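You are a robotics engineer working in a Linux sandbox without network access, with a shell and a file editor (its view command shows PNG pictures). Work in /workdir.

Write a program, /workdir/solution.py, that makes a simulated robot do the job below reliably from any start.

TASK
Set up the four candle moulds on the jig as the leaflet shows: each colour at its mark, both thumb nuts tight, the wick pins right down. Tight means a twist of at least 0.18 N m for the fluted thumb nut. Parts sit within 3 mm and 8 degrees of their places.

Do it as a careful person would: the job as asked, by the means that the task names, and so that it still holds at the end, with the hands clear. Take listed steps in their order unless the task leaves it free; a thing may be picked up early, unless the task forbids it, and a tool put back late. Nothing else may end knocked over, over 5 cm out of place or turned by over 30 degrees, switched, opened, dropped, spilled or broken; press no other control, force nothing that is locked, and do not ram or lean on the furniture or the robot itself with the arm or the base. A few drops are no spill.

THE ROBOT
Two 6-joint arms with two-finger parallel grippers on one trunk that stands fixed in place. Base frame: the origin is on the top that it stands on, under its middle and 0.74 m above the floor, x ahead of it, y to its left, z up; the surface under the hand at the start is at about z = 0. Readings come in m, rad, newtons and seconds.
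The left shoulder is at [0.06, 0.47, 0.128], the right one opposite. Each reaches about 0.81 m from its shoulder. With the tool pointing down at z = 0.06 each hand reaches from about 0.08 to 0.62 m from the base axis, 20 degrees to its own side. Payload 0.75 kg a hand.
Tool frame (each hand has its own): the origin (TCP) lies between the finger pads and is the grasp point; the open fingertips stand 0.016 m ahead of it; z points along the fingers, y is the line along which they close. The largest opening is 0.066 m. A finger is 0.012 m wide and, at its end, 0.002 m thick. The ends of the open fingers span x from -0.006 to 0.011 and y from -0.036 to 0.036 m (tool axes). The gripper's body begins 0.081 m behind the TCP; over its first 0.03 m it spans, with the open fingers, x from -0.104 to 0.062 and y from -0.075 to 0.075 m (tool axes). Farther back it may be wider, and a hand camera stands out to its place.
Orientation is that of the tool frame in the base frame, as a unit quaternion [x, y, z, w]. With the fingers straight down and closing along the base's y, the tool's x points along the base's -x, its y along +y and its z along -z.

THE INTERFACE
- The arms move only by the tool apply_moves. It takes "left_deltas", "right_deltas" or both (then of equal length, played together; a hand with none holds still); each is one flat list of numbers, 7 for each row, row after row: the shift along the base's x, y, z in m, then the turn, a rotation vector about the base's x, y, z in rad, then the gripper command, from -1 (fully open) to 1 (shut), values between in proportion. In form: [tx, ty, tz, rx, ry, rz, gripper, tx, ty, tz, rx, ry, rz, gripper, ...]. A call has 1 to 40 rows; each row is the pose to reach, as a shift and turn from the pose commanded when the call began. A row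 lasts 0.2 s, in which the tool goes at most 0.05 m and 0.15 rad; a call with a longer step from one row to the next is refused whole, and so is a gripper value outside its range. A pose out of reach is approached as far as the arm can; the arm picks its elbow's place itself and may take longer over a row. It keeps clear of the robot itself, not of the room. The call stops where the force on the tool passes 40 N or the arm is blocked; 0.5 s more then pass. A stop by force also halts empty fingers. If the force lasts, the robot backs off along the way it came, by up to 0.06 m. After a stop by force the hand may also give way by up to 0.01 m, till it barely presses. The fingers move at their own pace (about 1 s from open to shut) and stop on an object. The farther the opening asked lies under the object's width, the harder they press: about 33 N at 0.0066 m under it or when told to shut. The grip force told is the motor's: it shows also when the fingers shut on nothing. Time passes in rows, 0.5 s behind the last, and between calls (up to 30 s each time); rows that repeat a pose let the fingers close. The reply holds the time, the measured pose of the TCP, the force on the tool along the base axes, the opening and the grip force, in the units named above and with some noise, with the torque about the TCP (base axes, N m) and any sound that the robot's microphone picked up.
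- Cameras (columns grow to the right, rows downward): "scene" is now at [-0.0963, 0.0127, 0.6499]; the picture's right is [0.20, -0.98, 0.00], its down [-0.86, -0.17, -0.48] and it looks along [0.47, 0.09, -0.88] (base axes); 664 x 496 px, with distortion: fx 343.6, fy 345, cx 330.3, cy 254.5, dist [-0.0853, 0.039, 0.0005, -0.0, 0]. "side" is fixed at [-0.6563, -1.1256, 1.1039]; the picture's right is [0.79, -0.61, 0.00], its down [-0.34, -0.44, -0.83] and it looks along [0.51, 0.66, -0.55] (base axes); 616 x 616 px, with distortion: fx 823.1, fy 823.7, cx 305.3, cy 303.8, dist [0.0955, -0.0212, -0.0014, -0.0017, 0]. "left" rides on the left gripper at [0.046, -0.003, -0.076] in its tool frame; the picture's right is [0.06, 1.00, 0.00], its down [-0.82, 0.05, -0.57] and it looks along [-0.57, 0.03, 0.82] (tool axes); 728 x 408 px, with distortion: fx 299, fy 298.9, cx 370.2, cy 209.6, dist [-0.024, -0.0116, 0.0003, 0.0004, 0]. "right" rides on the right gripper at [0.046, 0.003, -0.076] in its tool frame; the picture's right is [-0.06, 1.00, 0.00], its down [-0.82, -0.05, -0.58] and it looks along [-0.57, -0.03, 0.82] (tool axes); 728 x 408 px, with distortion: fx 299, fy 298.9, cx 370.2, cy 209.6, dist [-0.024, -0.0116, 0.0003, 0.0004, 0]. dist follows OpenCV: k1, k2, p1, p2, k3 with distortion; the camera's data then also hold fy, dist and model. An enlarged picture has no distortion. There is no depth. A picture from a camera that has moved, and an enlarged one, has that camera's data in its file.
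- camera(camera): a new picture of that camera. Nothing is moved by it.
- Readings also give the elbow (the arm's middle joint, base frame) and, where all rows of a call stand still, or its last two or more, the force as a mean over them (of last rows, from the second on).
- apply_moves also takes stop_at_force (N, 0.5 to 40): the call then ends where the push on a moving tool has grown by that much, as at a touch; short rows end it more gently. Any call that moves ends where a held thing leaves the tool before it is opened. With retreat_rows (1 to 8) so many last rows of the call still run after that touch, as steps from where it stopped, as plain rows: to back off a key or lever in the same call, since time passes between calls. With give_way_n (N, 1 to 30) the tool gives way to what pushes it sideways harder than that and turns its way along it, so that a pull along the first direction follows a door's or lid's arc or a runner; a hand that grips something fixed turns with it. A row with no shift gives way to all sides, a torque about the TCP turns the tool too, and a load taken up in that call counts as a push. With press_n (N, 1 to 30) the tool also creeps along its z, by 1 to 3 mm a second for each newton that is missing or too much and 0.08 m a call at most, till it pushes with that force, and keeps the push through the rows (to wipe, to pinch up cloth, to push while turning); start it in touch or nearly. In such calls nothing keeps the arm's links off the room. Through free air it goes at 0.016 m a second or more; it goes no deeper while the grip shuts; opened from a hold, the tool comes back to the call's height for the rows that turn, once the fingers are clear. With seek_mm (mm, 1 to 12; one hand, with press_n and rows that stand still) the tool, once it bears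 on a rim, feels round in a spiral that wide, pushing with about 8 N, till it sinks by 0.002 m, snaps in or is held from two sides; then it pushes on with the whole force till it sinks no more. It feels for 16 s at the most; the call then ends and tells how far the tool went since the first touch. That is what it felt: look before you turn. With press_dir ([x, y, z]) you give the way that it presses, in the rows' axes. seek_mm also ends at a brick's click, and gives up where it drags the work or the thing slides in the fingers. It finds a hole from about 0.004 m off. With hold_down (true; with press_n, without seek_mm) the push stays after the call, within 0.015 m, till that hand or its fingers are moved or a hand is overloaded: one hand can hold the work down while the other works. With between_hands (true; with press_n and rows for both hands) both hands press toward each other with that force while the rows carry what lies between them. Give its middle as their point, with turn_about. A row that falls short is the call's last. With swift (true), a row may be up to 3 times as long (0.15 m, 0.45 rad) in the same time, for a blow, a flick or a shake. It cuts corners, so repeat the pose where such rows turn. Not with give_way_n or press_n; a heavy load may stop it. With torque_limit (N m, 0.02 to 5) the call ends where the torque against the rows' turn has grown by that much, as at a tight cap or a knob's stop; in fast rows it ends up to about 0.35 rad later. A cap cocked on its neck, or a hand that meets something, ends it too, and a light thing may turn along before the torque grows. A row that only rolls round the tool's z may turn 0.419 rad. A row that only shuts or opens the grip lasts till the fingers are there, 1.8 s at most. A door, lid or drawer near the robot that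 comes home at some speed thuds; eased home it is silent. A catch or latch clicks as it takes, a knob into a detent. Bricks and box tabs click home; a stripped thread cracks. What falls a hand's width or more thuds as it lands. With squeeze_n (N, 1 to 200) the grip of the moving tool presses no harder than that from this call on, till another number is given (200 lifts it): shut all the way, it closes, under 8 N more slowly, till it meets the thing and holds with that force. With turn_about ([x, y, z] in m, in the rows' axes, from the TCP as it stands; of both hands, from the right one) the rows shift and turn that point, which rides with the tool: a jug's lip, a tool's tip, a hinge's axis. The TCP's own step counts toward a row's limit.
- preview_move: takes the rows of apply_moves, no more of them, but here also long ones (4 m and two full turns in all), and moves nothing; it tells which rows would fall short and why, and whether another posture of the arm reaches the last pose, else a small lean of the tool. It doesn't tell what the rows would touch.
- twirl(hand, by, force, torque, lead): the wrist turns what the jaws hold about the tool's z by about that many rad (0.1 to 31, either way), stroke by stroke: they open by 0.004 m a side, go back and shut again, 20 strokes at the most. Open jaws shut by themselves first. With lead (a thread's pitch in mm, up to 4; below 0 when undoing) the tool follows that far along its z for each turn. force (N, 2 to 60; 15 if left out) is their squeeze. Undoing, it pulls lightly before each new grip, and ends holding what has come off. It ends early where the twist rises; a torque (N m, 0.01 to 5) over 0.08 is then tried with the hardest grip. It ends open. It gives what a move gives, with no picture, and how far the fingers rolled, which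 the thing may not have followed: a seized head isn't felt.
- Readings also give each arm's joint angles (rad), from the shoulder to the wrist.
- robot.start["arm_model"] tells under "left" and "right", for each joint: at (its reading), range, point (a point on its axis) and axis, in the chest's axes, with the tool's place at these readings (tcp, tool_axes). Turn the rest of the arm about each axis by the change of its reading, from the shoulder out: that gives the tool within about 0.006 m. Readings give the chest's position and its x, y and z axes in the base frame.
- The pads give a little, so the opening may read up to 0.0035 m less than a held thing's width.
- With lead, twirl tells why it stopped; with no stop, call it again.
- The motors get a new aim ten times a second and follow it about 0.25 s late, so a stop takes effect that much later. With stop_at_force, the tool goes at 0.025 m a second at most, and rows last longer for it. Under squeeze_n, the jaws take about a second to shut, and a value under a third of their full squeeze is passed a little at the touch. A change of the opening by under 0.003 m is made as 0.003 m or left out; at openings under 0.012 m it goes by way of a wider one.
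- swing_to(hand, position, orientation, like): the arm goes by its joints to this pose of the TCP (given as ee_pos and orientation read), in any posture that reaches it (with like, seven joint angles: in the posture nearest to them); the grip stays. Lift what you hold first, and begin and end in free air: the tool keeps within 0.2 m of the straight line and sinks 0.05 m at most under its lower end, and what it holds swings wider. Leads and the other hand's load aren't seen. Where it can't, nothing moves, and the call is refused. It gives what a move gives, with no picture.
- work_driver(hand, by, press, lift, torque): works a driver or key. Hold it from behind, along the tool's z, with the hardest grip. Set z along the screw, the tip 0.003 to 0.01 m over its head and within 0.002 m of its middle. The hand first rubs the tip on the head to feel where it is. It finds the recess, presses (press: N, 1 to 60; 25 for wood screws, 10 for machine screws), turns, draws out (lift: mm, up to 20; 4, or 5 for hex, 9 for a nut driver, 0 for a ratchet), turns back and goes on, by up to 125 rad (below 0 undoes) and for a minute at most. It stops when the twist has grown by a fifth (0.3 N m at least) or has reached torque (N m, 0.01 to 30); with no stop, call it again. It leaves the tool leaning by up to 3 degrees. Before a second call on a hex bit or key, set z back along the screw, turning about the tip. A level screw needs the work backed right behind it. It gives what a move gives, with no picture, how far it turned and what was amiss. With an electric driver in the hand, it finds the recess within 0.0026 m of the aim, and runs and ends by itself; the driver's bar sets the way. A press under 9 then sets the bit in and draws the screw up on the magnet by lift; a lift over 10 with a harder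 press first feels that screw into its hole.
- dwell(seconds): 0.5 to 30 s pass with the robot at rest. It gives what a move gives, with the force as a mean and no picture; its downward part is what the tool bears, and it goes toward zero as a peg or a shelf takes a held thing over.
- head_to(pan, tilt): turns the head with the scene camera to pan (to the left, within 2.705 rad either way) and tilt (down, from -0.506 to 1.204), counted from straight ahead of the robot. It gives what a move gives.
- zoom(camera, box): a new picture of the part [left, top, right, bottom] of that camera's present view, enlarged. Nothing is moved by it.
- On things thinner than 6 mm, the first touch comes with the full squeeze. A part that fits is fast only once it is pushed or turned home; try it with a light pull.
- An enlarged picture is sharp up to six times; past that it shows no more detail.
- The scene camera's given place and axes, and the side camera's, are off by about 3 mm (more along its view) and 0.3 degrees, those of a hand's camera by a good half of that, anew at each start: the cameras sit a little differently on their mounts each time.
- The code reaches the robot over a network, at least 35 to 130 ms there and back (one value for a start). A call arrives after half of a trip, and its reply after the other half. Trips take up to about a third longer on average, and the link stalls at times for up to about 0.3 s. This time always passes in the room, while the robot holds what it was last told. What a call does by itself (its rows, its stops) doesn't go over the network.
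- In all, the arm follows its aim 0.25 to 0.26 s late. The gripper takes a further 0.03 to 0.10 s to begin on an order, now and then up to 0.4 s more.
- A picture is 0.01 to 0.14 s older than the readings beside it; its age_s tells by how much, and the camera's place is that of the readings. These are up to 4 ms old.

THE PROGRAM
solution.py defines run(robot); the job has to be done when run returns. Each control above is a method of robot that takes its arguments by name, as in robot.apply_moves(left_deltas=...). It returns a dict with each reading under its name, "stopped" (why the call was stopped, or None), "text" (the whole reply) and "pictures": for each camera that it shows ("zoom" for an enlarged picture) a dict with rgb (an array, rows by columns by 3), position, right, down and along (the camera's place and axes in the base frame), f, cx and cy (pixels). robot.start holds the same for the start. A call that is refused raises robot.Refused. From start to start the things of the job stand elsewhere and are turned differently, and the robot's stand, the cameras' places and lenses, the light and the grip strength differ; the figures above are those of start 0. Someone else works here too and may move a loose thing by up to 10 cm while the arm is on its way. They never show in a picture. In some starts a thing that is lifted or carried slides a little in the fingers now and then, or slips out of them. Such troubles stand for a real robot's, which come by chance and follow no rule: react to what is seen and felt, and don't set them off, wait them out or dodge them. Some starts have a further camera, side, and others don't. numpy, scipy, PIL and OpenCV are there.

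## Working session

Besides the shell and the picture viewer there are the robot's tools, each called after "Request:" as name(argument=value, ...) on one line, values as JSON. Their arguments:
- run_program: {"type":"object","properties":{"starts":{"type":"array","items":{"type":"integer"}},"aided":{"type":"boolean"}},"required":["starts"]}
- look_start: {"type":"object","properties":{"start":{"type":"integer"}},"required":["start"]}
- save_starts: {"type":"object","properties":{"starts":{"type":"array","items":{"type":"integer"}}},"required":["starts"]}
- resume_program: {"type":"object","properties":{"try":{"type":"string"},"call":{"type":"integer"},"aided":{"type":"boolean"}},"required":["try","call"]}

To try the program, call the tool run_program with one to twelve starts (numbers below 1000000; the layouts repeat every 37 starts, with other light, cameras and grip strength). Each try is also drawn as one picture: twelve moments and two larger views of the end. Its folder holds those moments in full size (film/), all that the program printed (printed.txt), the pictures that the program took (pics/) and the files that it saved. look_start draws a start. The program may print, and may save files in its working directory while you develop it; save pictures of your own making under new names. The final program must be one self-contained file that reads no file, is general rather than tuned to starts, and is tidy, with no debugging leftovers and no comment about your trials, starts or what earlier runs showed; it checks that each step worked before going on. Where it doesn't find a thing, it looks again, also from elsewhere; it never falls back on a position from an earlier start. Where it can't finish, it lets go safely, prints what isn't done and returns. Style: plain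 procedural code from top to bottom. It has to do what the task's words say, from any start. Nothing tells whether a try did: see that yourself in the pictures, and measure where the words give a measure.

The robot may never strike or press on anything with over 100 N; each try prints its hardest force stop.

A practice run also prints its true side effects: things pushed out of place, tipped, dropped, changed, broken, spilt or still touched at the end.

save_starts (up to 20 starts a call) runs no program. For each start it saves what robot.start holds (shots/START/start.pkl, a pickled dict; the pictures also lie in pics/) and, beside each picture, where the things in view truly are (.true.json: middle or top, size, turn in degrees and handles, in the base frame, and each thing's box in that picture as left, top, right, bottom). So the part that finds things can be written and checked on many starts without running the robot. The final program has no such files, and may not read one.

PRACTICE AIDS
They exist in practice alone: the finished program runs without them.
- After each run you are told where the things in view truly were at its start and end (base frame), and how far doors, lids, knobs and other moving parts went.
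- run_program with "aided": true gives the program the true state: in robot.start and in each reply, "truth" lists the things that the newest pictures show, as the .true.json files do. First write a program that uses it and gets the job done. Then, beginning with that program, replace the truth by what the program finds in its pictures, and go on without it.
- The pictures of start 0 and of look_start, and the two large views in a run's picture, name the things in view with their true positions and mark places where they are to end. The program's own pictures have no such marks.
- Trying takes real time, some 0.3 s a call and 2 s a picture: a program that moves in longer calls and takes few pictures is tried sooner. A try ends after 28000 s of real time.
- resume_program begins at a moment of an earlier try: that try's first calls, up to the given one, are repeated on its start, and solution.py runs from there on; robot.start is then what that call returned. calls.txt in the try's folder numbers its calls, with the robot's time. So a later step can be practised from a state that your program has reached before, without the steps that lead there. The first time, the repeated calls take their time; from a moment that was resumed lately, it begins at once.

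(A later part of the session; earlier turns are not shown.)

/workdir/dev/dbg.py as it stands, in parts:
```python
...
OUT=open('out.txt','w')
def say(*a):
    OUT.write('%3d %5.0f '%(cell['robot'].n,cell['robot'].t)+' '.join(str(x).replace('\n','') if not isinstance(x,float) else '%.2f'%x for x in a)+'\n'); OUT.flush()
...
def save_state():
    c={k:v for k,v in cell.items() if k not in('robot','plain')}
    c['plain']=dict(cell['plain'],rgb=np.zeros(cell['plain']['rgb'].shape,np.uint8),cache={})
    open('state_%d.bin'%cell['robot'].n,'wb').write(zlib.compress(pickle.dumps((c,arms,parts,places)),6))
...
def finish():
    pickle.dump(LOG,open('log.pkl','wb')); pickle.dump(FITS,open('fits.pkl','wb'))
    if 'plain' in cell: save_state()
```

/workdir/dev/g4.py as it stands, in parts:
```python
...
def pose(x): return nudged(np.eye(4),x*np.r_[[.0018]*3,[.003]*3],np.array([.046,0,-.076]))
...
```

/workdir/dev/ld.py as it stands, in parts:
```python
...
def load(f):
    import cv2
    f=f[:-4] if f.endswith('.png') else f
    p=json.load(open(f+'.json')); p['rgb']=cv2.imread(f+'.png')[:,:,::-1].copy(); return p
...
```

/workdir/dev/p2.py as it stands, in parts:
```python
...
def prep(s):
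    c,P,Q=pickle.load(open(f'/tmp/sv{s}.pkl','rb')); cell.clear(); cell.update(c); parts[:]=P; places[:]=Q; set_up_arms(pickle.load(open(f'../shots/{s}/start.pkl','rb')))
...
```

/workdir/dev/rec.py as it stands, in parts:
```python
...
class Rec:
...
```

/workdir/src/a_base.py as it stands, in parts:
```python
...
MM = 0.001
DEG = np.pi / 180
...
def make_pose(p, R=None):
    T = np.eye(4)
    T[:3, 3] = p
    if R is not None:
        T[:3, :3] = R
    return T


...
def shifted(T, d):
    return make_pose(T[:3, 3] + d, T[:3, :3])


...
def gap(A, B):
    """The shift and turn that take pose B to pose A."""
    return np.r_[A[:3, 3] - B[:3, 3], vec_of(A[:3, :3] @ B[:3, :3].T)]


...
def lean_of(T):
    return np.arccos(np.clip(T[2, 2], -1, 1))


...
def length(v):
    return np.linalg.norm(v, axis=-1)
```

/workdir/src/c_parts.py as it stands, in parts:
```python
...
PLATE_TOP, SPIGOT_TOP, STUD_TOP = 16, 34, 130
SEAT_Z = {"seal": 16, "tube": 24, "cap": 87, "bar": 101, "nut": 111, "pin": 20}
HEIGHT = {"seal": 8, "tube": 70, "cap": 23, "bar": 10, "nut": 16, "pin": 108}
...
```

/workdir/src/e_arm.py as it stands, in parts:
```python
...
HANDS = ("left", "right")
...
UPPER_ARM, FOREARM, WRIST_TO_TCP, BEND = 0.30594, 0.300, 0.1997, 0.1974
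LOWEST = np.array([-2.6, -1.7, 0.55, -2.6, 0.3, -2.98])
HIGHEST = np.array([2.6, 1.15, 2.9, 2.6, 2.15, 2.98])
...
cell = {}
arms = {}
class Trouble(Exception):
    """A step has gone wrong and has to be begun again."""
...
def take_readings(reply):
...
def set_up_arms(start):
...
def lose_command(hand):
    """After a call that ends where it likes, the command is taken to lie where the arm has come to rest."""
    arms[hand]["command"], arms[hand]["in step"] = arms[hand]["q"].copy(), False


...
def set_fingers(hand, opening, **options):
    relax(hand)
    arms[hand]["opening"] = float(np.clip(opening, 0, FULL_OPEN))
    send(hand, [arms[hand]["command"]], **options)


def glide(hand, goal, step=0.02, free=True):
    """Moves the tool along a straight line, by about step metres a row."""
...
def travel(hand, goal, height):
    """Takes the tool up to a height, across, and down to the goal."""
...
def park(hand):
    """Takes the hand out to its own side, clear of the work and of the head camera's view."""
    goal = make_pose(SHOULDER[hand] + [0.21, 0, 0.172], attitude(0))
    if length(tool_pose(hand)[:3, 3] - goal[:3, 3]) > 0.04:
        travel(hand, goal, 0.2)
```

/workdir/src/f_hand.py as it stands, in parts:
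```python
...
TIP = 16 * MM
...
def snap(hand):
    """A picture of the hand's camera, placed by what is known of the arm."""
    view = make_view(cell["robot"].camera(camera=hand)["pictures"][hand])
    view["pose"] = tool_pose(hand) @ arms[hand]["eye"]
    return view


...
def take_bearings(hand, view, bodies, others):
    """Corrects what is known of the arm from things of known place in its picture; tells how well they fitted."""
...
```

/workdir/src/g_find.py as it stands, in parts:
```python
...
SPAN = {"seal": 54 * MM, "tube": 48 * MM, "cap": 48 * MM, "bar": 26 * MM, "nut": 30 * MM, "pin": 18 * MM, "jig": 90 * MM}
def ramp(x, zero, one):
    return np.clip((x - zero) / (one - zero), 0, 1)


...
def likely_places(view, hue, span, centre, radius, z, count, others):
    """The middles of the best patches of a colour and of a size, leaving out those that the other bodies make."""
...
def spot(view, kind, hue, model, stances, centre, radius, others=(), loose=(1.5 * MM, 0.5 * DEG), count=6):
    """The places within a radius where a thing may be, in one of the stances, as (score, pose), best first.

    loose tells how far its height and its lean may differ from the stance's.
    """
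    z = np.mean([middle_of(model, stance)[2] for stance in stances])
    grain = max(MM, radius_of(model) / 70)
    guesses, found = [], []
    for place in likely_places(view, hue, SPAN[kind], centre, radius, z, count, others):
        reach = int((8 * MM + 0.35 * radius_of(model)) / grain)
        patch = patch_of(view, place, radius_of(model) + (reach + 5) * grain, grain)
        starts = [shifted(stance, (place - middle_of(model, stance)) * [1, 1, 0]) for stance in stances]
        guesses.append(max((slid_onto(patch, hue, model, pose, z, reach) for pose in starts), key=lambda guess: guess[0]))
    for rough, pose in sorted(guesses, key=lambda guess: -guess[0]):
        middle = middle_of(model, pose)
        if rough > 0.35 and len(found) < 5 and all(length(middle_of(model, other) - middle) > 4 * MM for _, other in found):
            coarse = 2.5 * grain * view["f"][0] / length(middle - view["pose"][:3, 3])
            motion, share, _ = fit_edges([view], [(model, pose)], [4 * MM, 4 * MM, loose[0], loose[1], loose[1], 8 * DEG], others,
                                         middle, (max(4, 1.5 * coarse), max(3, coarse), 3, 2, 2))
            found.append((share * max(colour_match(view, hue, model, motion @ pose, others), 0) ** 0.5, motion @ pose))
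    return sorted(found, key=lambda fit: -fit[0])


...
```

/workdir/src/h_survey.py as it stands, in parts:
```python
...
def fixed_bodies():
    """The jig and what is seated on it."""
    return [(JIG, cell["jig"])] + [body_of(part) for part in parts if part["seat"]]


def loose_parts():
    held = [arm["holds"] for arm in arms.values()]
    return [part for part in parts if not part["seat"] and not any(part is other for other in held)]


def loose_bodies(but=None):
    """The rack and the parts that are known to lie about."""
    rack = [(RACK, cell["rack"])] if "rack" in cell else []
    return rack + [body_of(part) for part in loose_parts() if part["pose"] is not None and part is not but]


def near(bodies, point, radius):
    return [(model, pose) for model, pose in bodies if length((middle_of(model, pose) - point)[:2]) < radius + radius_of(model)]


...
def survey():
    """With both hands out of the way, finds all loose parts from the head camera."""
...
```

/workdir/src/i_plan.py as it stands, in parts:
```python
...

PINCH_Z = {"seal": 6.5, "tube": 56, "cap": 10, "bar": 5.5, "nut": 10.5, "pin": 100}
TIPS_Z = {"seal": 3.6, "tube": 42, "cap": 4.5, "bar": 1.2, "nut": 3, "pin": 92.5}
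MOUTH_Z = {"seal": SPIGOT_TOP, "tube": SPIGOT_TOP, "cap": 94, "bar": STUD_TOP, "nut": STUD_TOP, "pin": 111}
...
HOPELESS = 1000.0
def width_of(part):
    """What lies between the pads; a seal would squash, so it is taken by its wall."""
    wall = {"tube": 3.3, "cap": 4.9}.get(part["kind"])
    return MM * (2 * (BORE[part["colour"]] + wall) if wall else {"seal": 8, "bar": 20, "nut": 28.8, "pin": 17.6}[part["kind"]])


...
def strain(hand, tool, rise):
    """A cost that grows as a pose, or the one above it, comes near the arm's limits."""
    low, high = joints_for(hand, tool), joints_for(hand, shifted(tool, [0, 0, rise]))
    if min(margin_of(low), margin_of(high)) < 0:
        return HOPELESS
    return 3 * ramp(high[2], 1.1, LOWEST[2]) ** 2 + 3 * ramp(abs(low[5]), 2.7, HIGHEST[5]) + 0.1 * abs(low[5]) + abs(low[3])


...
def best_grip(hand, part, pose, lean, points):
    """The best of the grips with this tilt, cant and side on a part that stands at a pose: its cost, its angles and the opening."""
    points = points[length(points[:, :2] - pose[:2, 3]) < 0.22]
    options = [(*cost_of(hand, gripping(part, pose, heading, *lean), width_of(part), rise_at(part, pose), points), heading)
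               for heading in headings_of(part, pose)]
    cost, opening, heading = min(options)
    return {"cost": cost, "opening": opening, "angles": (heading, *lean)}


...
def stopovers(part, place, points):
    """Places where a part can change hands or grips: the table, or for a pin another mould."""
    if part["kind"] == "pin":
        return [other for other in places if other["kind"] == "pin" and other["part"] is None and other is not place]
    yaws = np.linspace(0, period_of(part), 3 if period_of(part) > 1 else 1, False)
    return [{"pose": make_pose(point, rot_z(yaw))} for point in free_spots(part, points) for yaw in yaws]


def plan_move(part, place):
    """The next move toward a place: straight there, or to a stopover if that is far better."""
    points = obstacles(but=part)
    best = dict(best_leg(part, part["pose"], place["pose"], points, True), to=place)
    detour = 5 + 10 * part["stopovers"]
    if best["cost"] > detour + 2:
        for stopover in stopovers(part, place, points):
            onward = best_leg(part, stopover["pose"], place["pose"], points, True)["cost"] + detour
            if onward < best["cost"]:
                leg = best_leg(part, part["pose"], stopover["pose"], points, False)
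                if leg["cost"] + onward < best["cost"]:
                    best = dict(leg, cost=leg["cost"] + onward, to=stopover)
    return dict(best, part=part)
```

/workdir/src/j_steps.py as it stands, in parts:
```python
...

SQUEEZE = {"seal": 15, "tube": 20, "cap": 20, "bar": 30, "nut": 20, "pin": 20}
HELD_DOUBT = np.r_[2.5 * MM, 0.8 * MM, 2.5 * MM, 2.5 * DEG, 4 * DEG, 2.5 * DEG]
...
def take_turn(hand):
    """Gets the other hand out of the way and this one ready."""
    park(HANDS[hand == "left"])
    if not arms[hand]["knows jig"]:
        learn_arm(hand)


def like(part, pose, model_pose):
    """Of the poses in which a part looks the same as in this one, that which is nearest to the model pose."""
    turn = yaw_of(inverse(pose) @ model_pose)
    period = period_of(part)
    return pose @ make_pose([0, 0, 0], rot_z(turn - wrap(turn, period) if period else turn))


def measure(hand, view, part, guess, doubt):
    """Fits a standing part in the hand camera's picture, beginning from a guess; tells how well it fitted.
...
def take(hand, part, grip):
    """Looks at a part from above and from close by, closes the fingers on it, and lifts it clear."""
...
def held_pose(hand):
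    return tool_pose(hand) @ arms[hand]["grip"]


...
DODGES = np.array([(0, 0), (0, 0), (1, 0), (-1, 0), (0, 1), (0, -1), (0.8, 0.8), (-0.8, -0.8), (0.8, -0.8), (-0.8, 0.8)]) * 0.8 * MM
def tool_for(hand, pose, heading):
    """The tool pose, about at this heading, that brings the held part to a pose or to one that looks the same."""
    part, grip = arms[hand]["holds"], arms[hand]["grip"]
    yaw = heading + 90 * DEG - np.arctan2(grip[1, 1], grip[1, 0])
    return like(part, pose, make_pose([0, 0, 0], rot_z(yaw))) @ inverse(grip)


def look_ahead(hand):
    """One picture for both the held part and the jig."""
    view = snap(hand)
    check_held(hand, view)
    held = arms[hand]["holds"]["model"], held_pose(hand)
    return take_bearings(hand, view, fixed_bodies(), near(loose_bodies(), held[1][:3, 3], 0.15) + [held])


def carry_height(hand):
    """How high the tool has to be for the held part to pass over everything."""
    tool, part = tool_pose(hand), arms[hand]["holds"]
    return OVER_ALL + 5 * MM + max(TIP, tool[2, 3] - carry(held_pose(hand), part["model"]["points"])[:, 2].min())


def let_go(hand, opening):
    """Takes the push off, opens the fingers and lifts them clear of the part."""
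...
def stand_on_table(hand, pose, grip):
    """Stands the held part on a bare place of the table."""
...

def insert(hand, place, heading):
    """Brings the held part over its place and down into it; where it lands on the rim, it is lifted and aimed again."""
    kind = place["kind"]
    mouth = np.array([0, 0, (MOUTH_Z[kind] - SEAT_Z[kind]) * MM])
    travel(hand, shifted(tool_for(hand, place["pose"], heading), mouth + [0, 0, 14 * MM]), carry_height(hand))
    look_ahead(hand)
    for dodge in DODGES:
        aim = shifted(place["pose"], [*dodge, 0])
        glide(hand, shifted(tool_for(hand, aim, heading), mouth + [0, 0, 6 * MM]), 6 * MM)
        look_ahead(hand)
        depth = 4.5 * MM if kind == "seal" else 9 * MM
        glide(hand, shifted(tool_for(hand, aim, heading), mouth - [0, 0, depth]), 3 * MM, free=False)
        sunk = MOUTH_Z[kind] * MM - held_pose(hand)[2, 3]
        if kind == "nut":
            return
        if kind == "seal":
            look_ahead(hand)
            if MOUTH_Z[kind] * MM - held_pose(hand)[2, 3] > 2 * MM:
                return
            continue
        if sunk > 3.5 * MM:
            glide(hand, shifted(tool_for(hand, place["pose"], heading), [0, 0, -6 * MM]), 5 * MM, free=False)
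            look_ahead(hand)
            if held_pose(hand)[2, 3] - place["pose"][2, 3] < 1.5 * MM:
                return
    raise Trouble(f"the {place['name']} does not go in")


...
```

View /workdir/pics/a.png

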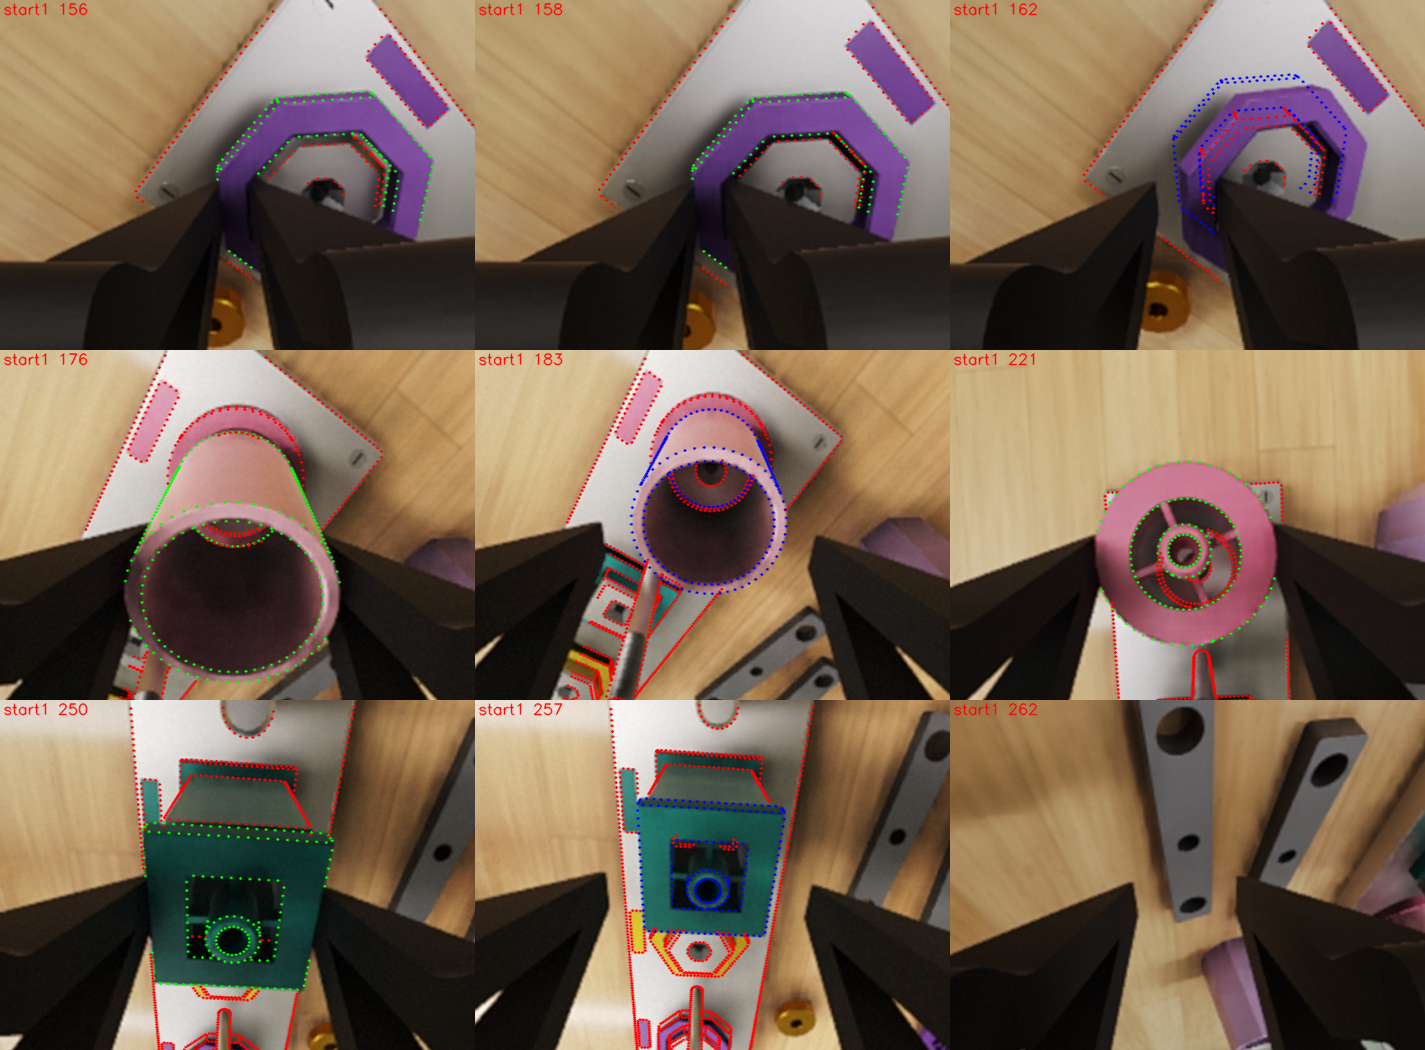

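```bash
cd /workdir/dev; python3 - <<'E'
import pickle,glob,numpy as np
R=[]
for f in glob.glob('../runs/0*/log.pkl'):
    for d in pickle.load(open(f,'rb')):
        if d.get('call')=='apply_moves':
            for h in('left','right'):
                if h+'_deltas' in d['args']: R.append((d[h+'_joint angles'][3],np.linalg.norm(d[h+'_contact_force'])))
R=np.array(R)
for a in np.arange(.5,2.3,.1):
    m=(R[:,0]>=a)&(R[:,0]<a+.1)
    if m.sum(): print('%.1f'%a,m.sum(),np.percentile(R[m,1],[50,90,100]).round(0),end=' | ')
E
python3 -c "
import pickle
L=pickle.load(open('/workdir/runs/012_start3/log.pkl','rb')); print(L[-1]['stopped']); print(L[-1]['text'][:700])
L=pickle.load(open('/workdir/runs/012_start10/log.pkl','rb')); print(L[-1]['stopped']); print([ (k,v) for k,v in L[-1].items() if k.startswith('left') or 'sound' in k or 'hear' in k]); print(L[-1].keys())"
```

```text
0.7 1 [28. 28. 28.] | 0.8 34 [10. 26. 29.] | 0.9 16 [14. 20. 24.] | 1.0 29 [16. 22. 28.] | 1.1 67 [ 7. 19. 22.] | 1.2 75 [ 9. 17. 20.] | 1.3 434 [12. 16. 19.] | 1.4 124 [ 9. 15. 17.] | 1.5 113 [ 6. 14. 16.] | 1.6 18 [10. 13. 14.] | 1.7 152 [ 8. 13. 22.] | 1.8 46 [ 5. 11. 14.] | 1.9 26 [ 7. 11. 12.] | 2.0 40 [ 5.  8. 11.] | 2.1 25 [5. 6. 6.] | 2.2 18 [6. 8. 9.] | stopped in row 3 (right hand): the force on the tool passed its limit at 40 N (the readings are from after the stop); the commanded pose is now the measured one
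t: 144.8
left_ee_pos: [0.2668, 0.471, 0.3008]
left_orientation: [-0.001, 1.0, 0.0, 0.003]
left_contact_force: [1.0, 0.4, 0.1]
left_torque: [0.0, 0.02, -0.01]
left_width: 0.0659
left_grip_force: 0.0
left_joint angles: [-0.005, -0.475, 0.0, 1.78, 0.0, 1.831, -0.005]
left_elbow: [-0.0238, 0.4699, 0.422]
right_ee_pos: [0.2186, -0.0138, 0.0594]
right_orientation: [0.706, -0.695, 0.065, 0.118]
right_contact_force: [2.2, 4.6, 2.2]
right_torque: [-0.03, -0.08, 0.0]
right_width: 0.0067
right_grip_force: 14.4
right_joint angles: [1.243, 0.719, 0.0, 1.061, -0.014, 1.632, -0.344]
right_elbow: [0.1381, -0.24, 0.314]
right joints allow a turn about the tool's z of: [3.316, -2.618]
chest position: [0.0001,
stopped in row 9 (left hand): the held thing left the tool; the commanded pose is now the measured one
[('left_ee_pos', [0.2736, 0.3084, 0.169]), ('left_orientation', [0.364, 0.931, -0.03, -0.016]), ('left_contact_force', [-1.1, 0.8, -1.7]), ('left_torque', [-0.04, -0.14, 0.0]), ('left_width', 0.0001), ('left_grip_force', 0.0), ('left_joint angles', [0.599, -0.267, 0.0, 2.056, 0.066, 1.372, -0.162]), ('left_elbow', [0.0419, 0.4821, 0.433]), ("left joints allow a turn about the tool's z of", [2.793, -3.142]), ('heard', 'thud')]
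dict_keys(['stopped', 'text', 't', 'left_ee_pos', 'left_orientation', 'left_contact_force', 'left_torque', 'left_width', 'left_grip_force', 'left_joint angles', 'left_elbow', 'right_ee_pos', 'right_orientation', 'right_contact_force', 'right_torque', 'right_width', 'right_grip_force', 'right_joint angles', 'right_elbow', "left joints allow a turn about the tool's z of", 'chest position', 'chest axes', 'head pan, tilt', 'heard', 'stopped in row 9 (left hand)', 'call', 'args', 'n'])
```

```bash
cd /workdir/dev; python3 - <<'E'
f='../src/e_arm.py'; s=open(f).read()
s=s.replace("LOWEST = np.array([-2.6, -1.7, 0.55,","LOWEST = np.array([-2.6, -1.7, 0.62,")
open(f,'w').write(s)

f='../src/i_plan.py'; s=open(f).read()
s=s.replace('''TIPS_Z = {"seal": 3.6,''','''TIPS_Z = {"seal": 2.4,''').replace('''PINCH_Z = {"seal": 6.5,''','''PINCH_Z = {"seal": 5.5,''')
s=s.replace('''    return 3 * ramp(high[2], 1.1, LOWEST[2]) ** 2 + 3 * ramp(abs(low[5]), 2.7, HIGHEST[5]) + 0.1 * abs(low[5]) + abs(low[3])
''','''    stretch = 6 * ramp(high[2], 1.2, LOWEST[2]) ** 2
    return stretch + 3 * ramp(abs(low[5]), 2.7, HIGHEST[5]) + 0.1 * abs(low[5]) + abs(low[3])
''')
s=s.replace('''    points = points[length(points[:, :2] - pose[:2, 3]) < 0.22]
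    options =''','''    distance = length(points[:, :2] - pose[:2, 3])
    points = points[(distance < 0.22) & ((distance > 0.032) | (points[:, 2] > (SPIGOT_TOP + 1) * MM))]
    options =''')
s=s.replace('''def plan_move(part, place):''','''def plan_move(part, place):''')
s=s.replace('''    return dict(best, part=part)
''','''    return dict(best, part=part)


def next_move(kind):
    """The best move toward one of the empty places for a kind of part.

    The pins go first to the moulds farthest from their rack, so that the nearer ones can serve as stopovers.
    """
    empty = [place for place in places if place["kind"] == kind and place["part"] is None]
    spare = [part for part in loose_parts() if part["kind"] == kind and part["pose"] is not None]
    if kind == "pin":
        order = sorted((place for place in places if place["kind"] == kind),
                       key=lambda place: -length(place["pose"][:2, 3] - cell.get("rack", np.eye(4))[:2, 3]))
        first = [place["part"] for place in order].index(None)
        empty, spare = [order[first]], [place["part"] for place in order[first:] if place["part"]] + spare
    best = {"cost": HOPELESS}
    for place in empty:
        for part in spare:
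            if part["colour"] == place["colour"] and best["cost"] > 4:
                best = min(best, plan_move(part, place), key=lambda move: move["cost"])
    return best
''')
open(f,'w').write(s)

f='../src/g_find.py'; s=open(f).read()
s=s.replace('''    for place in likely_places(view, hue, SPAN[kind], centre, radius, z, count, others):
''','''    for place in [np.r_[centre[:2], z], *likely_places(view, hue, SPAN[kind], centre, radius, z, count, others)]:
''')
open(f,'w').write(s)

f='../src/j_steps.py'; s=open(f).read()
s=s.replace('SQUEEZE = {"seal": 15,','SQUEEZE = {"seal": 25,')
a=s.index('def insert(')
s=s[:a]+'''def over_mouth(hand, place, heading, height, dodge=(0, 0)):
    """The tool pose that has the foot of the held part at a height over the mouth of its place."""
    return tool_for(hand, shifted(place["pose"], [*dodge, (MOUTH_Z[place["kind"]] - SEAT_Z[place["kind"]]) * MM + height]), heading)


def sunk(hand):
    """How far the foot of the held part is under the mouth of its place."""
    return MOUTH_Z[arms[hand]["holds"]["kind"]] * MM - held_pose(hand)[2, 3]


def enter(hand, place, heading, dodge):
    """Aims from close above, and brings the held part down into the mouth of its place; tells whether it went in."""
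    kind = place["kind"]
    glide(hand, over_mouth(hand, place, heading, 9 * MM, dodge), 6 * MM)
    look_ahead(hand)
    glide(hand, over_mouth(hand, place, heading, -MM * (3 if kind == "seal" else 9), dodge), 3 * MM, free=False)
    if kind == "seal":
        return sunk(hand) > 0.8 * MM and length((held_pose(hand) - place["pose"])[:2, 3]) < 1.8 * MM
    return sunk(hand) > 3.5 * MM or kind == "nut"


def push_home(hand, place, heading):
    """Pushes the held part down to its seat; tells whether it has got there."""
    glide(hand, shifted(tool_for(hand, place["pose"], heading), [0, 0, -6 * MM]), 5 * MM, free=False)
    look_ahead(hand)
    return held_pose(hand)[2, 3] - place["pose"][2, 3] < 2.5 * MM


def insert(hand, place, heading):
    """Brings the held part over its place and down into it; where it lands on the rim, it is lifted and aimed again."""
    travel(hand, over_mouth(hand, place, heading, 18 * MM), carry_height(hand))
    look_ahead(hand)
    for dodge in DODGES:
        if enter(hand, place, heading, dodge) and (place["kind"] in ("seal", "nut") or push_home(hand, place, heading)):
            return
        glide(hand, over_mouth(hand, place, heading, 18 * MM), 6 * MM, free=False)
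    raise Trouble(f"the {place['name']} does not go in")


def sits(hand, part, place):
    """Looks whether a part that was let go sits in its place."""
    view, part["pose"] = snap(hand), like(part, place["pose"], part["pose"])
    seat = part["pose"]
    take_bearings(hand, view, fixed_bodies(), near(loose_bodies(), seat[:3, 3], 0.15))
    share = measure(hand, view, part, seat, [1 * MM, 1 * MM, 2 * MM, 2 * DEG, 2 * DEG, 2 * DEG])
    off, part["pose"] = gap(part["pose"], seat), seat
    return share > 0.55 and length(off[:2]) < 2.5 * MM and abs(off[2]) < 3 * MM and length(off[3:]) < 6 * DEG


def press_seal(hand, place, tool):
    """A seal tips as it is let go and may stick on its spigot: the shut fingertips push its high side down."""
    outward = (tool[:3, 3] + TIP * tool[:3, 2] - place["pose"][:3, 3]) * [1, 1, 0]
    low = shifted(tool, 1.5 * MM * outward / length(outward) + [0, 0, (HEIGHT["seal"] - TIPS_Z["seal"] + 1) * MM])
    set_fingers(hand, 0)
    glide(hand, shifted(low, [0, 0, 20 * MM]), 6 * MM)
    glide(hand, low, 3 * MM, free=False)
    glide(hand, shifted(low, [0, 0, 30 * MM]), 8 * MM, free=False)


def put(hand, place, grip):
    part, heading = arms[hand]["holds"], grip["angles"][0]
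    insert(hand, place, heading)
    home = tool_for(hand, place["pose"], heading)
    if part["kind"] == "nut":
        screw_down(hand, place)
    else:
        let_go(hand, grip["opening"])
    for _ in range(3):
        if sits(hand, part, place):
            part["seat"], place["part"] = place, part
            return
        if part["kind"] == "seal":
            press_seal(hand, place, home)
    raise Trouble(f"the {place['name']} does not sit in its place")


def carry_out(move):
    hand, part = move["hand"], move["part"]
    take_turn(hand)
    take(hand, part, move["take"])
    if "kind" in move["to"]:
        put(hand, move["to"], move["put"])
    else:
        stand_on_table(hand, move["to"]["pose"], move["put"])


'''
open(f,'w').write(s)
E
cat > e7.py <<'E'
def run(robot):
    robot=cell['robot']=Rec(robot); set_up_arms(robot.start)
    try: body(robot)
    except Exception as e: OUT.write(traceback.format_exc()); OUT.flush(); print(repr(e)[:150])
    finish()
def screw_down(hand,place):
    arm=arms[hand]; robot=cell['robot']; look_ahead(hand); save_state()
    for k in range(8):
        r=take_readings(robot.twirl(hand=hand,by=6.3 if k<2 else 25,force=15,torque=0.26,lead=1.25)); lose_command(hand)
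        say('twirl',r['stopped'],[l for l in r['text'].split('\n') if not l.startswith(('left','right','chest','head','t:'))],'z',float(held_pose(hand)[2,3]*1000),'w',arm['width'])
        snap(hand)
        if r['stopped'] or held_pose(hand)[2,3]<0.1115: break
    arm['opening']=0.045; let_go(hand,0.045)
def body(robot):
    robot.head_to(pan=0.05,tilt=1.0)
    assert survey()
    say('jig',cell['jig'][:3,3]*1000,'missing',[p['name'] for p in parts if p['pose'] is None])
    troubles=0
    for kind in SEAT_Z:
        while any(p['kind']==kind and p['part'] is None for p in places):
            move=next_move(kind); assert move['cost']<HOPELESS
            try: carry_out(move)
            except Trouble as t:
                troubles+=1; print(robot.n,str(t)[:90]); say('TROUBLE',t); assert troubles<4
                h=move['hand']; a=arms[h]
                if a['holds'] and a['width']>width_of(a['holds'])-0.005: raise
                a['holds']=None; set_fingers(h,move['take']['opening']); survey()
    for h in HANDS: park(h)
    print('done',robot.n,robot.t)
E
python3 build.py all rec.py dbg.py e7.py; cat > p1.py <<'E'
from p2 import *
import time
for s in map(int,sys.argv[1:]):
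    prep(s); t0=time.time(); line='%d %s:'%(s,cell['jig'][:2,3]*1000)
    for p in parts:
        p['stopovers']=0
        if lean_of(p['pose'])>.3: p['pose']=make_pose(p['pose'][:3,3]*[1,1,0]+[0,.1,0])
    for kind in SEAT_Z:
      line+=' |'
      while any(p['kind']==kind and p['part'] is None for p in places):
        b=next_move(kind)
        if b['cost']>=HOPELESS: line+=' NONE'; break
        p=b['part']
        line+=' %s:%s%d%s(%.0f)'%(b['to'].get('name','table')[:2],b['hand'][0].upper(),round(b['take']['angles'][1]/DEG),'/%d'%round(b['take']['angles'][2]/DEG) if b['take']['angles'][2] else '',b['cost'])
        p['pose']=b['to']['pose'].copy()
        if p['seat']: p['seat']['part']=p['seat']=None
        if 'name' in b['to']: p['seat']=b['to']; b['to']['part']=p
        else: p['stopovers']+=1
    print(line,'%.0fs'%(time.time()-t0),flush=True)
E
(timeout 550 python3 p1.py 1 2 3 & timeout 550 python3 p1.py 10 13 4; wait)
```

```text
10 [289.3  204.31]: | pi:L0(0) ye:L8(0) pu:L0(0) ta:R0(5) te:L0(0) | pi:L-8(1) te:L0(0) ye:L0(0) pu:L0(0) | pi:L0(1) te:L0(1) ye:L16(2) pu:L0(1) | le:L0(0) ri:L-24(4) | le:L0(1) ta:L16(7) ri:L0(0) | pi:L-32(10) te:L-32(16) pu:R-32(20) ye:L0(5) pu:R-32(10) 43s
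1 [285.77  -4.24]: | te:R16(2) ye:L8(1) ta:L0(5) pu:R0(0) ta:R0(5) pi:L0(0) | pi:L0(0) te:L0(0) ye:R0(0) ta:L0(5) pu:R0(0) | te:L0(1) ye:R0(1) pu:R8(1) pi:R32(7) | le:L16(4) ri:R16(3) | ri:R0(0) ta:R-8(6) le:L0(0) | te:R-24(18) pi:L8(6) te:R-24(7) ye:R8(3) pu:R0(2) 63s
2 [291.35 -99.37]: | pi:R8(2) te:R0(0) pu:R0(0) ye:L24(6) | pi:L24(4) te:L16(2) ta:L0(5) pu:R0(0) ta:L8(5) ye:R0(0) | pi:L8(1) te:R8(1) ye:R0(1) pu:R0(1) | le:R16(2) ta:R0/10(8) ri:R0(0) | le:R0(1) ri:R0(0) | pi:R-24(6) te:R8(3) ye:R0(2) pu:R0(2) 16s
3 [243.8 -49.7]: | pi:L16(2) te:R0(0) ye:L16(2) ta:L0(5) pu:R0(0) | pi:L0(0) te:L0(0) ye:L16(3) ta:L0(5) pu:R0(0) | pi:L16(3) te:L8(1) ye:R0(1) pu:R0(1) | le:R8(2) ri:R16(3) | ri:R0(0) le:R0(4) | pi:R-24(8) te:R8(4) ye:R0(2) pu:R0(2) 22s
13 [237.79 150.61]: | te:L0(0) ye:L8(0) pu:L0(1) ta:R0(5) pi:L0(0) | pi:L0(0) ye:L0(0) pu:L0(0) te:L-24(5) | pi:L0(1) te:L0(1) pu:R8(1) ye:R24(6) | le:L0(0) ta:L0/-10(8) ri:L0(0) | le:L0(1) ta:R8(6) ri:L0(0) | pi:L-32(12) pu:R16(15) te:L8(6) ye:R-32(11) pu:R16(5) 72s
4 [289.97 101.2 ]: | te:L16(3) ye:L8(1) pu:L8(2) ta:R0(5) pi:L0(0) | pi:L0(0) te:L0(0) ye:L0(0) pu:L8(1) | pi:L0(1) te:L0(1) ye:L8(1) pu:R0(1) | le:L8(1) ri:R24(6) | ri:R0(5) ta:R16(7) le:L0(0) | pu:R8(18) pi:L-24(9) pu:R8(18) te:L-24(9) ye:R-24(9) pu:R8(4) 85s
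```

```bash
cd /workdir; ls; ls src dev; wc -l src/*.py; cat src/a_base.py src/b_model.py src/c_parts.py
```

```text
dev
mont.py
pics
runs
shots
solution.py
src
start0
dev:
a1.py
a2.py
all.pkl
build.py
c1.py
c2.py
cam.py
dbg.py
e1.py
e2.py
e3.py
e4.py
e5.py
e6.py
e7.py
f1.py
g1.pkl
g1.py
g2.py
g3.py
g4.py
geo.py
geo2.py
h1.pkl
h1.py
h2.py
j1.py
j2.py
j3.py
j4.py
j5.py
jig.pkl
kin.py
ld.py
mos.py
p1.py
p2.py
rec.py
s1.py
s2.py
tr.py
v1.py
vol.npz
xlib.py
xmove.py

src:
a_base.py
b_model.py
c_parts.py
d_fit.py
e_arm.py
f_hand.py
g_find.py
h_survey.py
i_plan.py
j_steps.py
   83 src/a_base.py
   84 src/b_model.py
   64 src/c_parts.py
  177 src/d_fit.py
  253 src/e_arm.py
  107 src/f_hand.py
  185 src/g_find.py
  161 src/h_survey.py
  173 src/i_plan.py
  284 src/j_steps.py
 1571 total
"""Sets up the four candle moulds on the jig in the leaflet's order: seals, tubes, caps, bars, nuts, wick pins.

Every part is found in the head camera, measured again in the hand camera before it is gripped, and steered
onto its place by fitting wire models of the jig and of the held part to the hand camera's pictures.
Lengths are in metres and angles in radians; a pose is a 4 x 4 matrix in the base frame.
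"""
import functools

import cv2
import numpy as np
from scipy.spatial import ConvexHull, cKDTree
from scipy.spatial.transform import Rotation

MM = 0.001
DEG = np.pi / 180


# ---------------------------------------------------------------- poses

def rot_z(a):
    return np.array([[np.cos(a), -np.sin(a), 0], [np.sin(a), np.cos(a), 0], [0, 0, 1.0]])


def rot_y(a):
    return np.array([[np.cos(a), 0, np.sin(a)], [0, 1.0, 0], [-np.sin(a), 0, np.cos(a)]])


def rot_of(vector):
    return cv2.Rodrigues(np.array(vector, float))[0]


def vec_of(R):
    return Rotation.from_matrix(R).as_rotvec()


def make_pose(p, R=None):
    T = np.eye(4)
    T[:3, 3] = p
    if R is not None:
        T[:3, :3] = R
    return T


def inverse(T):
    return make_pose(-T[:3, :3].T @ T[:3, 3], T[:3, :3].T)


def carry(T, points):
    return np.asarray(points) @ T[:3, :3].T + T[:3, 3]


def shifted(T, d):
    return make_pose(T[:3, 3] + d, T[:3, :3])


def nudged(T, x, pivot=None):
    """The pose turned by x[3:] about the pivot (its own origin if none is given) and shifted by x[:3]."""
    pivot = T[:3, 3] if pivot is None else pivot
    R = rot_of(x[3:])
    return make_pose(pivot + R @ (T[:3, 3] - pivot) + x[:3], R @ T[:3, :3])


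def gap(A, B):
    """The shift and turn that take pose B to pose A."""
    return np.r_[A[:3, 3] - B[:3, 3], vec_of(A[:3, :3] @ B[:3, :3].T)]


def yaw_of(T):
    return np.arctan2(T[1, 0] - T[0, 1], T[0, 0] + T[1, 1])


def lean_of(T):
    return np.arccos(np.clip(T[2, 2], -1, 1))


def wrap(a, period=2 * np.pi):
    return (a + period / 2) % period - period / 2


def length(v):
    return np.linalg.norm(v, axis=-1)


# ---------------------------------------------------------------- wire models (built in mm, kept in m)

def new_model():
    return {"points": np.zeros((0, 3)), "tangents": np.zeros((0, 3)), "barrels": [], "solids": []}


def add_line(model, a, b, count=None):
    a, b = np.array(a, float), np.array(b, float)
    count = count or max(2, int(length(b - a) / 2.17))
    s = (np.arange(count)[:, None] + 0.75) / (count + 0.5)
    model["points"] = np.vstack([model["points"], (a + s * (b - a)) * MM])
    model["tangents"] = np.vstack([model["tangents"], np.tile((b - a) / length(b - a), (count, 1))])


def corners(sides, half, z, at=(0, 0)):
    """Corners of a rectangle (half is a pair) or of a regular polygon that has a flat toward x."""
    if np.ndim(half):
        xy = np.array([[1, 1], [-1, 1], [-1, -1], [1, -1]]) * np.array(half, float)
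    else:
        a = (np.arange(sides) + 0.5) * 2 * np.pi / sides
        xy = np.c_[np.cos(a), np.sin(a)] * half / np.cos(np.pi / sides)
    return np.c_[xy + at, np.full(len(xy), float(z))]


def add_rim(model, sides, half, z, at=(0, 0)):
    """A level outline; no sides means a circle."""
    if sides:
        c = corners(sides, half, z, at)
        for a, b in zip(c, np.roll(c, -1, 0)):
            add_line(model, a, b)
        return
    count = 56 if half > 10.2 else 24
    a = np.arange(count) * 2 * np.pi / count
    ring = np.c_[at[0] + half * np.cos(a), at[1] + half * np.sin(a), np.full(count, z)]
    model["points"] = np.vstack([model["points"], ring * MM])
    model["tangents"] = np.vstack([model["tangents"], np.c_[-np.sin(a), np.cos(a), 0 * a]])


def add_flanks(model, sides, half, z0, z1, at=(0, 0)):
    """The upright edges of a prism, or the two outlines of a cylinder."""
    if not sides:
        model["barrels"].append(np.array([at[0], at[1], half, z0, z1]) * MM)
        return
    for a, b in zip(corners(sides, half, z0, at), corners(sides, half, z1, at)):
        add_line(model, a, b)


def walls(sides, half, at, grow):
    """The upright planes of a prism as rows (normal, offset), moved outward by grow."""
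    count = sides or 24
    a = np.arange(count) * 2 * np.pi / count
    normals = np.c_[np.cos(a), np.sin(a), 0 * a]
    reach = np.tile(half, 2) if np.ndim(half) else half * (1 if sides or grow > 0 else np.cos(np.pi / count))
    return np.c_[normals, (reach + grow + normals[:, :2] @ at) * MM]


def add_solid(model, sides, half, z0, z1, at=(0, 0), bore=0, bore_sides=None):
    """A prism that hides what lies behind it."""
    planes = np.vstack([walls(sides, half, at, -0.1), [0, 0, 1, (z1 - 0.1) * MM], [0, 0, -1, -(z0 + 0.1) * MM]])
    hole = walls(sides if bore_sides is None else bore_sides, bore, at, 0.1) if bore else None
    model["solids"].append((planes, hole))


def add_prism(model, sides, half, z0, z1, at=(0, 0), bore=0):
    add_solid(model, sides, half, z0, z1, at, bore)
    add_flanks(model, sides, half, z0, z1, at)
    for z in (z0, z1):
        add_rim(model, sides, half, z, at)
        if bore:
            add_rim(model, sides, bore, z, at)


def add_model(model, other, pose):
    """Joins another model to this one, at a pose that keeps it upright."""
    def moved(planes):
        normals = planes[:, :3] @ pose[:3, :3].T
        return np.c_[normals, planes[:, 3] + normals @ pose[:3, 3]]

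    model["points"] = np.vstack([model["points"], carry(pose, other["points"])])
    model["tangents"] = np.vstack([model["tangents"], other["tangents"] @ pose[:3, :3].T])
    model["barrels"] += [np.r_[carry(pose, [x, y, 0])[:2], r, z0, z1] for x, y, r, z0, z1 in other["barrels"]]
    model["solids"] += [(moved(planes), None if hole is None else moved(hole)) for planes, hole in other["solids"]]


# ---------------------------------------------------------------- the kit (mm)

COLOURS = ("pink", "teal", "yellow", "purple")
SIDES = dict(zip(COLOURS, (0, 4, 6, 8)))
BORE = dict(zip(COLOURS, (18.95, 16.0, 18.0, 18.5)))
STATION_Y = dict(zip(COLOURS, (128, 38, -38, -128)))
STUD_Y = (83, -83)
PLATE_TOP, SPIGOT_TOP, STUD_TOP = 16, 34, 130
SEAT_Z = {"seal": 16, "tube": 24, "cap": 87, "bar": 101, "nut": 111, "pin": 20}
HEIGHT = {"seal": 8, "tube": 70, "cap": 23, "bar": 10, "nut": 16, "pin": 108}
RACK_TOP, RACK_PITCH, PIN_FOOT = 40, 40, 4.5


def jig_model():
    model = new_model()
    add_solid(model, 4, (43.5, 168.5), 0, PLATE_TOP)
    add_rim(model, 4, (44.4, 169.4), PLATE_TOP - 0.4)
    for colour in COLOURS:
        sides, half, at = SIDES[colour], BORE[colour] - 0.5, (0, STATION_Y[colour])
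        spigot = new_model()
        add_prism(spigot, sides, half, PLATE_TOP, SPIGOT_TOP - 2)
        add_solid(spigot, sides, half - 2, PLATE_TOP, SPIGOT_TOP, bore=6.4)
        add_rim(spigot, sides, half - 2, SPIGOT_TOP)
        add_rim(spigot, sides, 6.4, SPIGOT_TOP)
        add_model(model, spigot, make_pose([0, at[1] * MM, 0], rot_z(90 * DEG)))
        add_rim(model, 4, (4, 15), PLATE_TOP + 0.2, (-38.1, at[1]))
    for y in STUD_Y:
        add_solid(model, 0, 3.8, PLATE_TOP, STUD_TOP - 1, (0, y))
        add_flanks(model, 0, 3.8, PLATE_TOP, STUD_TOP - 1.5, (0, y))
        add_rim(model, 0, 3.6, STUD_TOP - 0.6, (0, y))
        add_rim(model, 0, 3.8, PLATE_TOP, (0, y))
    return model


def part_model(kind, colour=None):
    """A part with its origin in the middle of its foot."""
    model, sides, bore = new_model(), SIDES.get(colour), BORE.get(colour)
    if kind == "seal":
        add_prism(model, sides, bore + 7.9, 0.4, 7.6, bore=bore + 0.15)
    elif kind == "tube":
        add_prism(model, sides, bore + 3.3, 0.4, 69.6, bore=bore - 0.15)
    elif kind == "cap":
        add_solid(model, sides, bore + 4.9, 6.6, 13.6, bore=bore - 4.6)
        add_flanks(model, sides, bore + 4.9, 6.6, 13.6)
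        for half, z in ((bore + 4.9, 6.6), (bore + 4.9, 13.6), (bore - 4.6, 13.6)):
            add_rim(model, sides, half, z)
        add_solid(model, 0, 6.2, 0, 22.4)
        add_flanks(model, 0, 6.25, 13.6, 22)
        add_rim(model, 0, 6.25, 22.5)
        add_rim(model, 0, 3.8, 22.9)
    elif kind == "bar":
        add_prism(model, 4, (57.9, 10), 0.4, 9.9)
        for x, radius in ((-45, 6.85), (0, 4.4), (45, 6.85)):
            add_rim(model, 0, radius, 9.9, (x, 0))
    elif kind == "nut":
        add_prism(model, 12, 14.4, 5.8, 15.3)
        add_rim(model, 0, 4.2, 15.6)
    else:
        add_prism(model, 0, 8.8, 91, 106)
        add_rim(model, 0, 6.95, 108.2)
        add_flanks(model, 0, 1.95, 1, 91)
    return model
```

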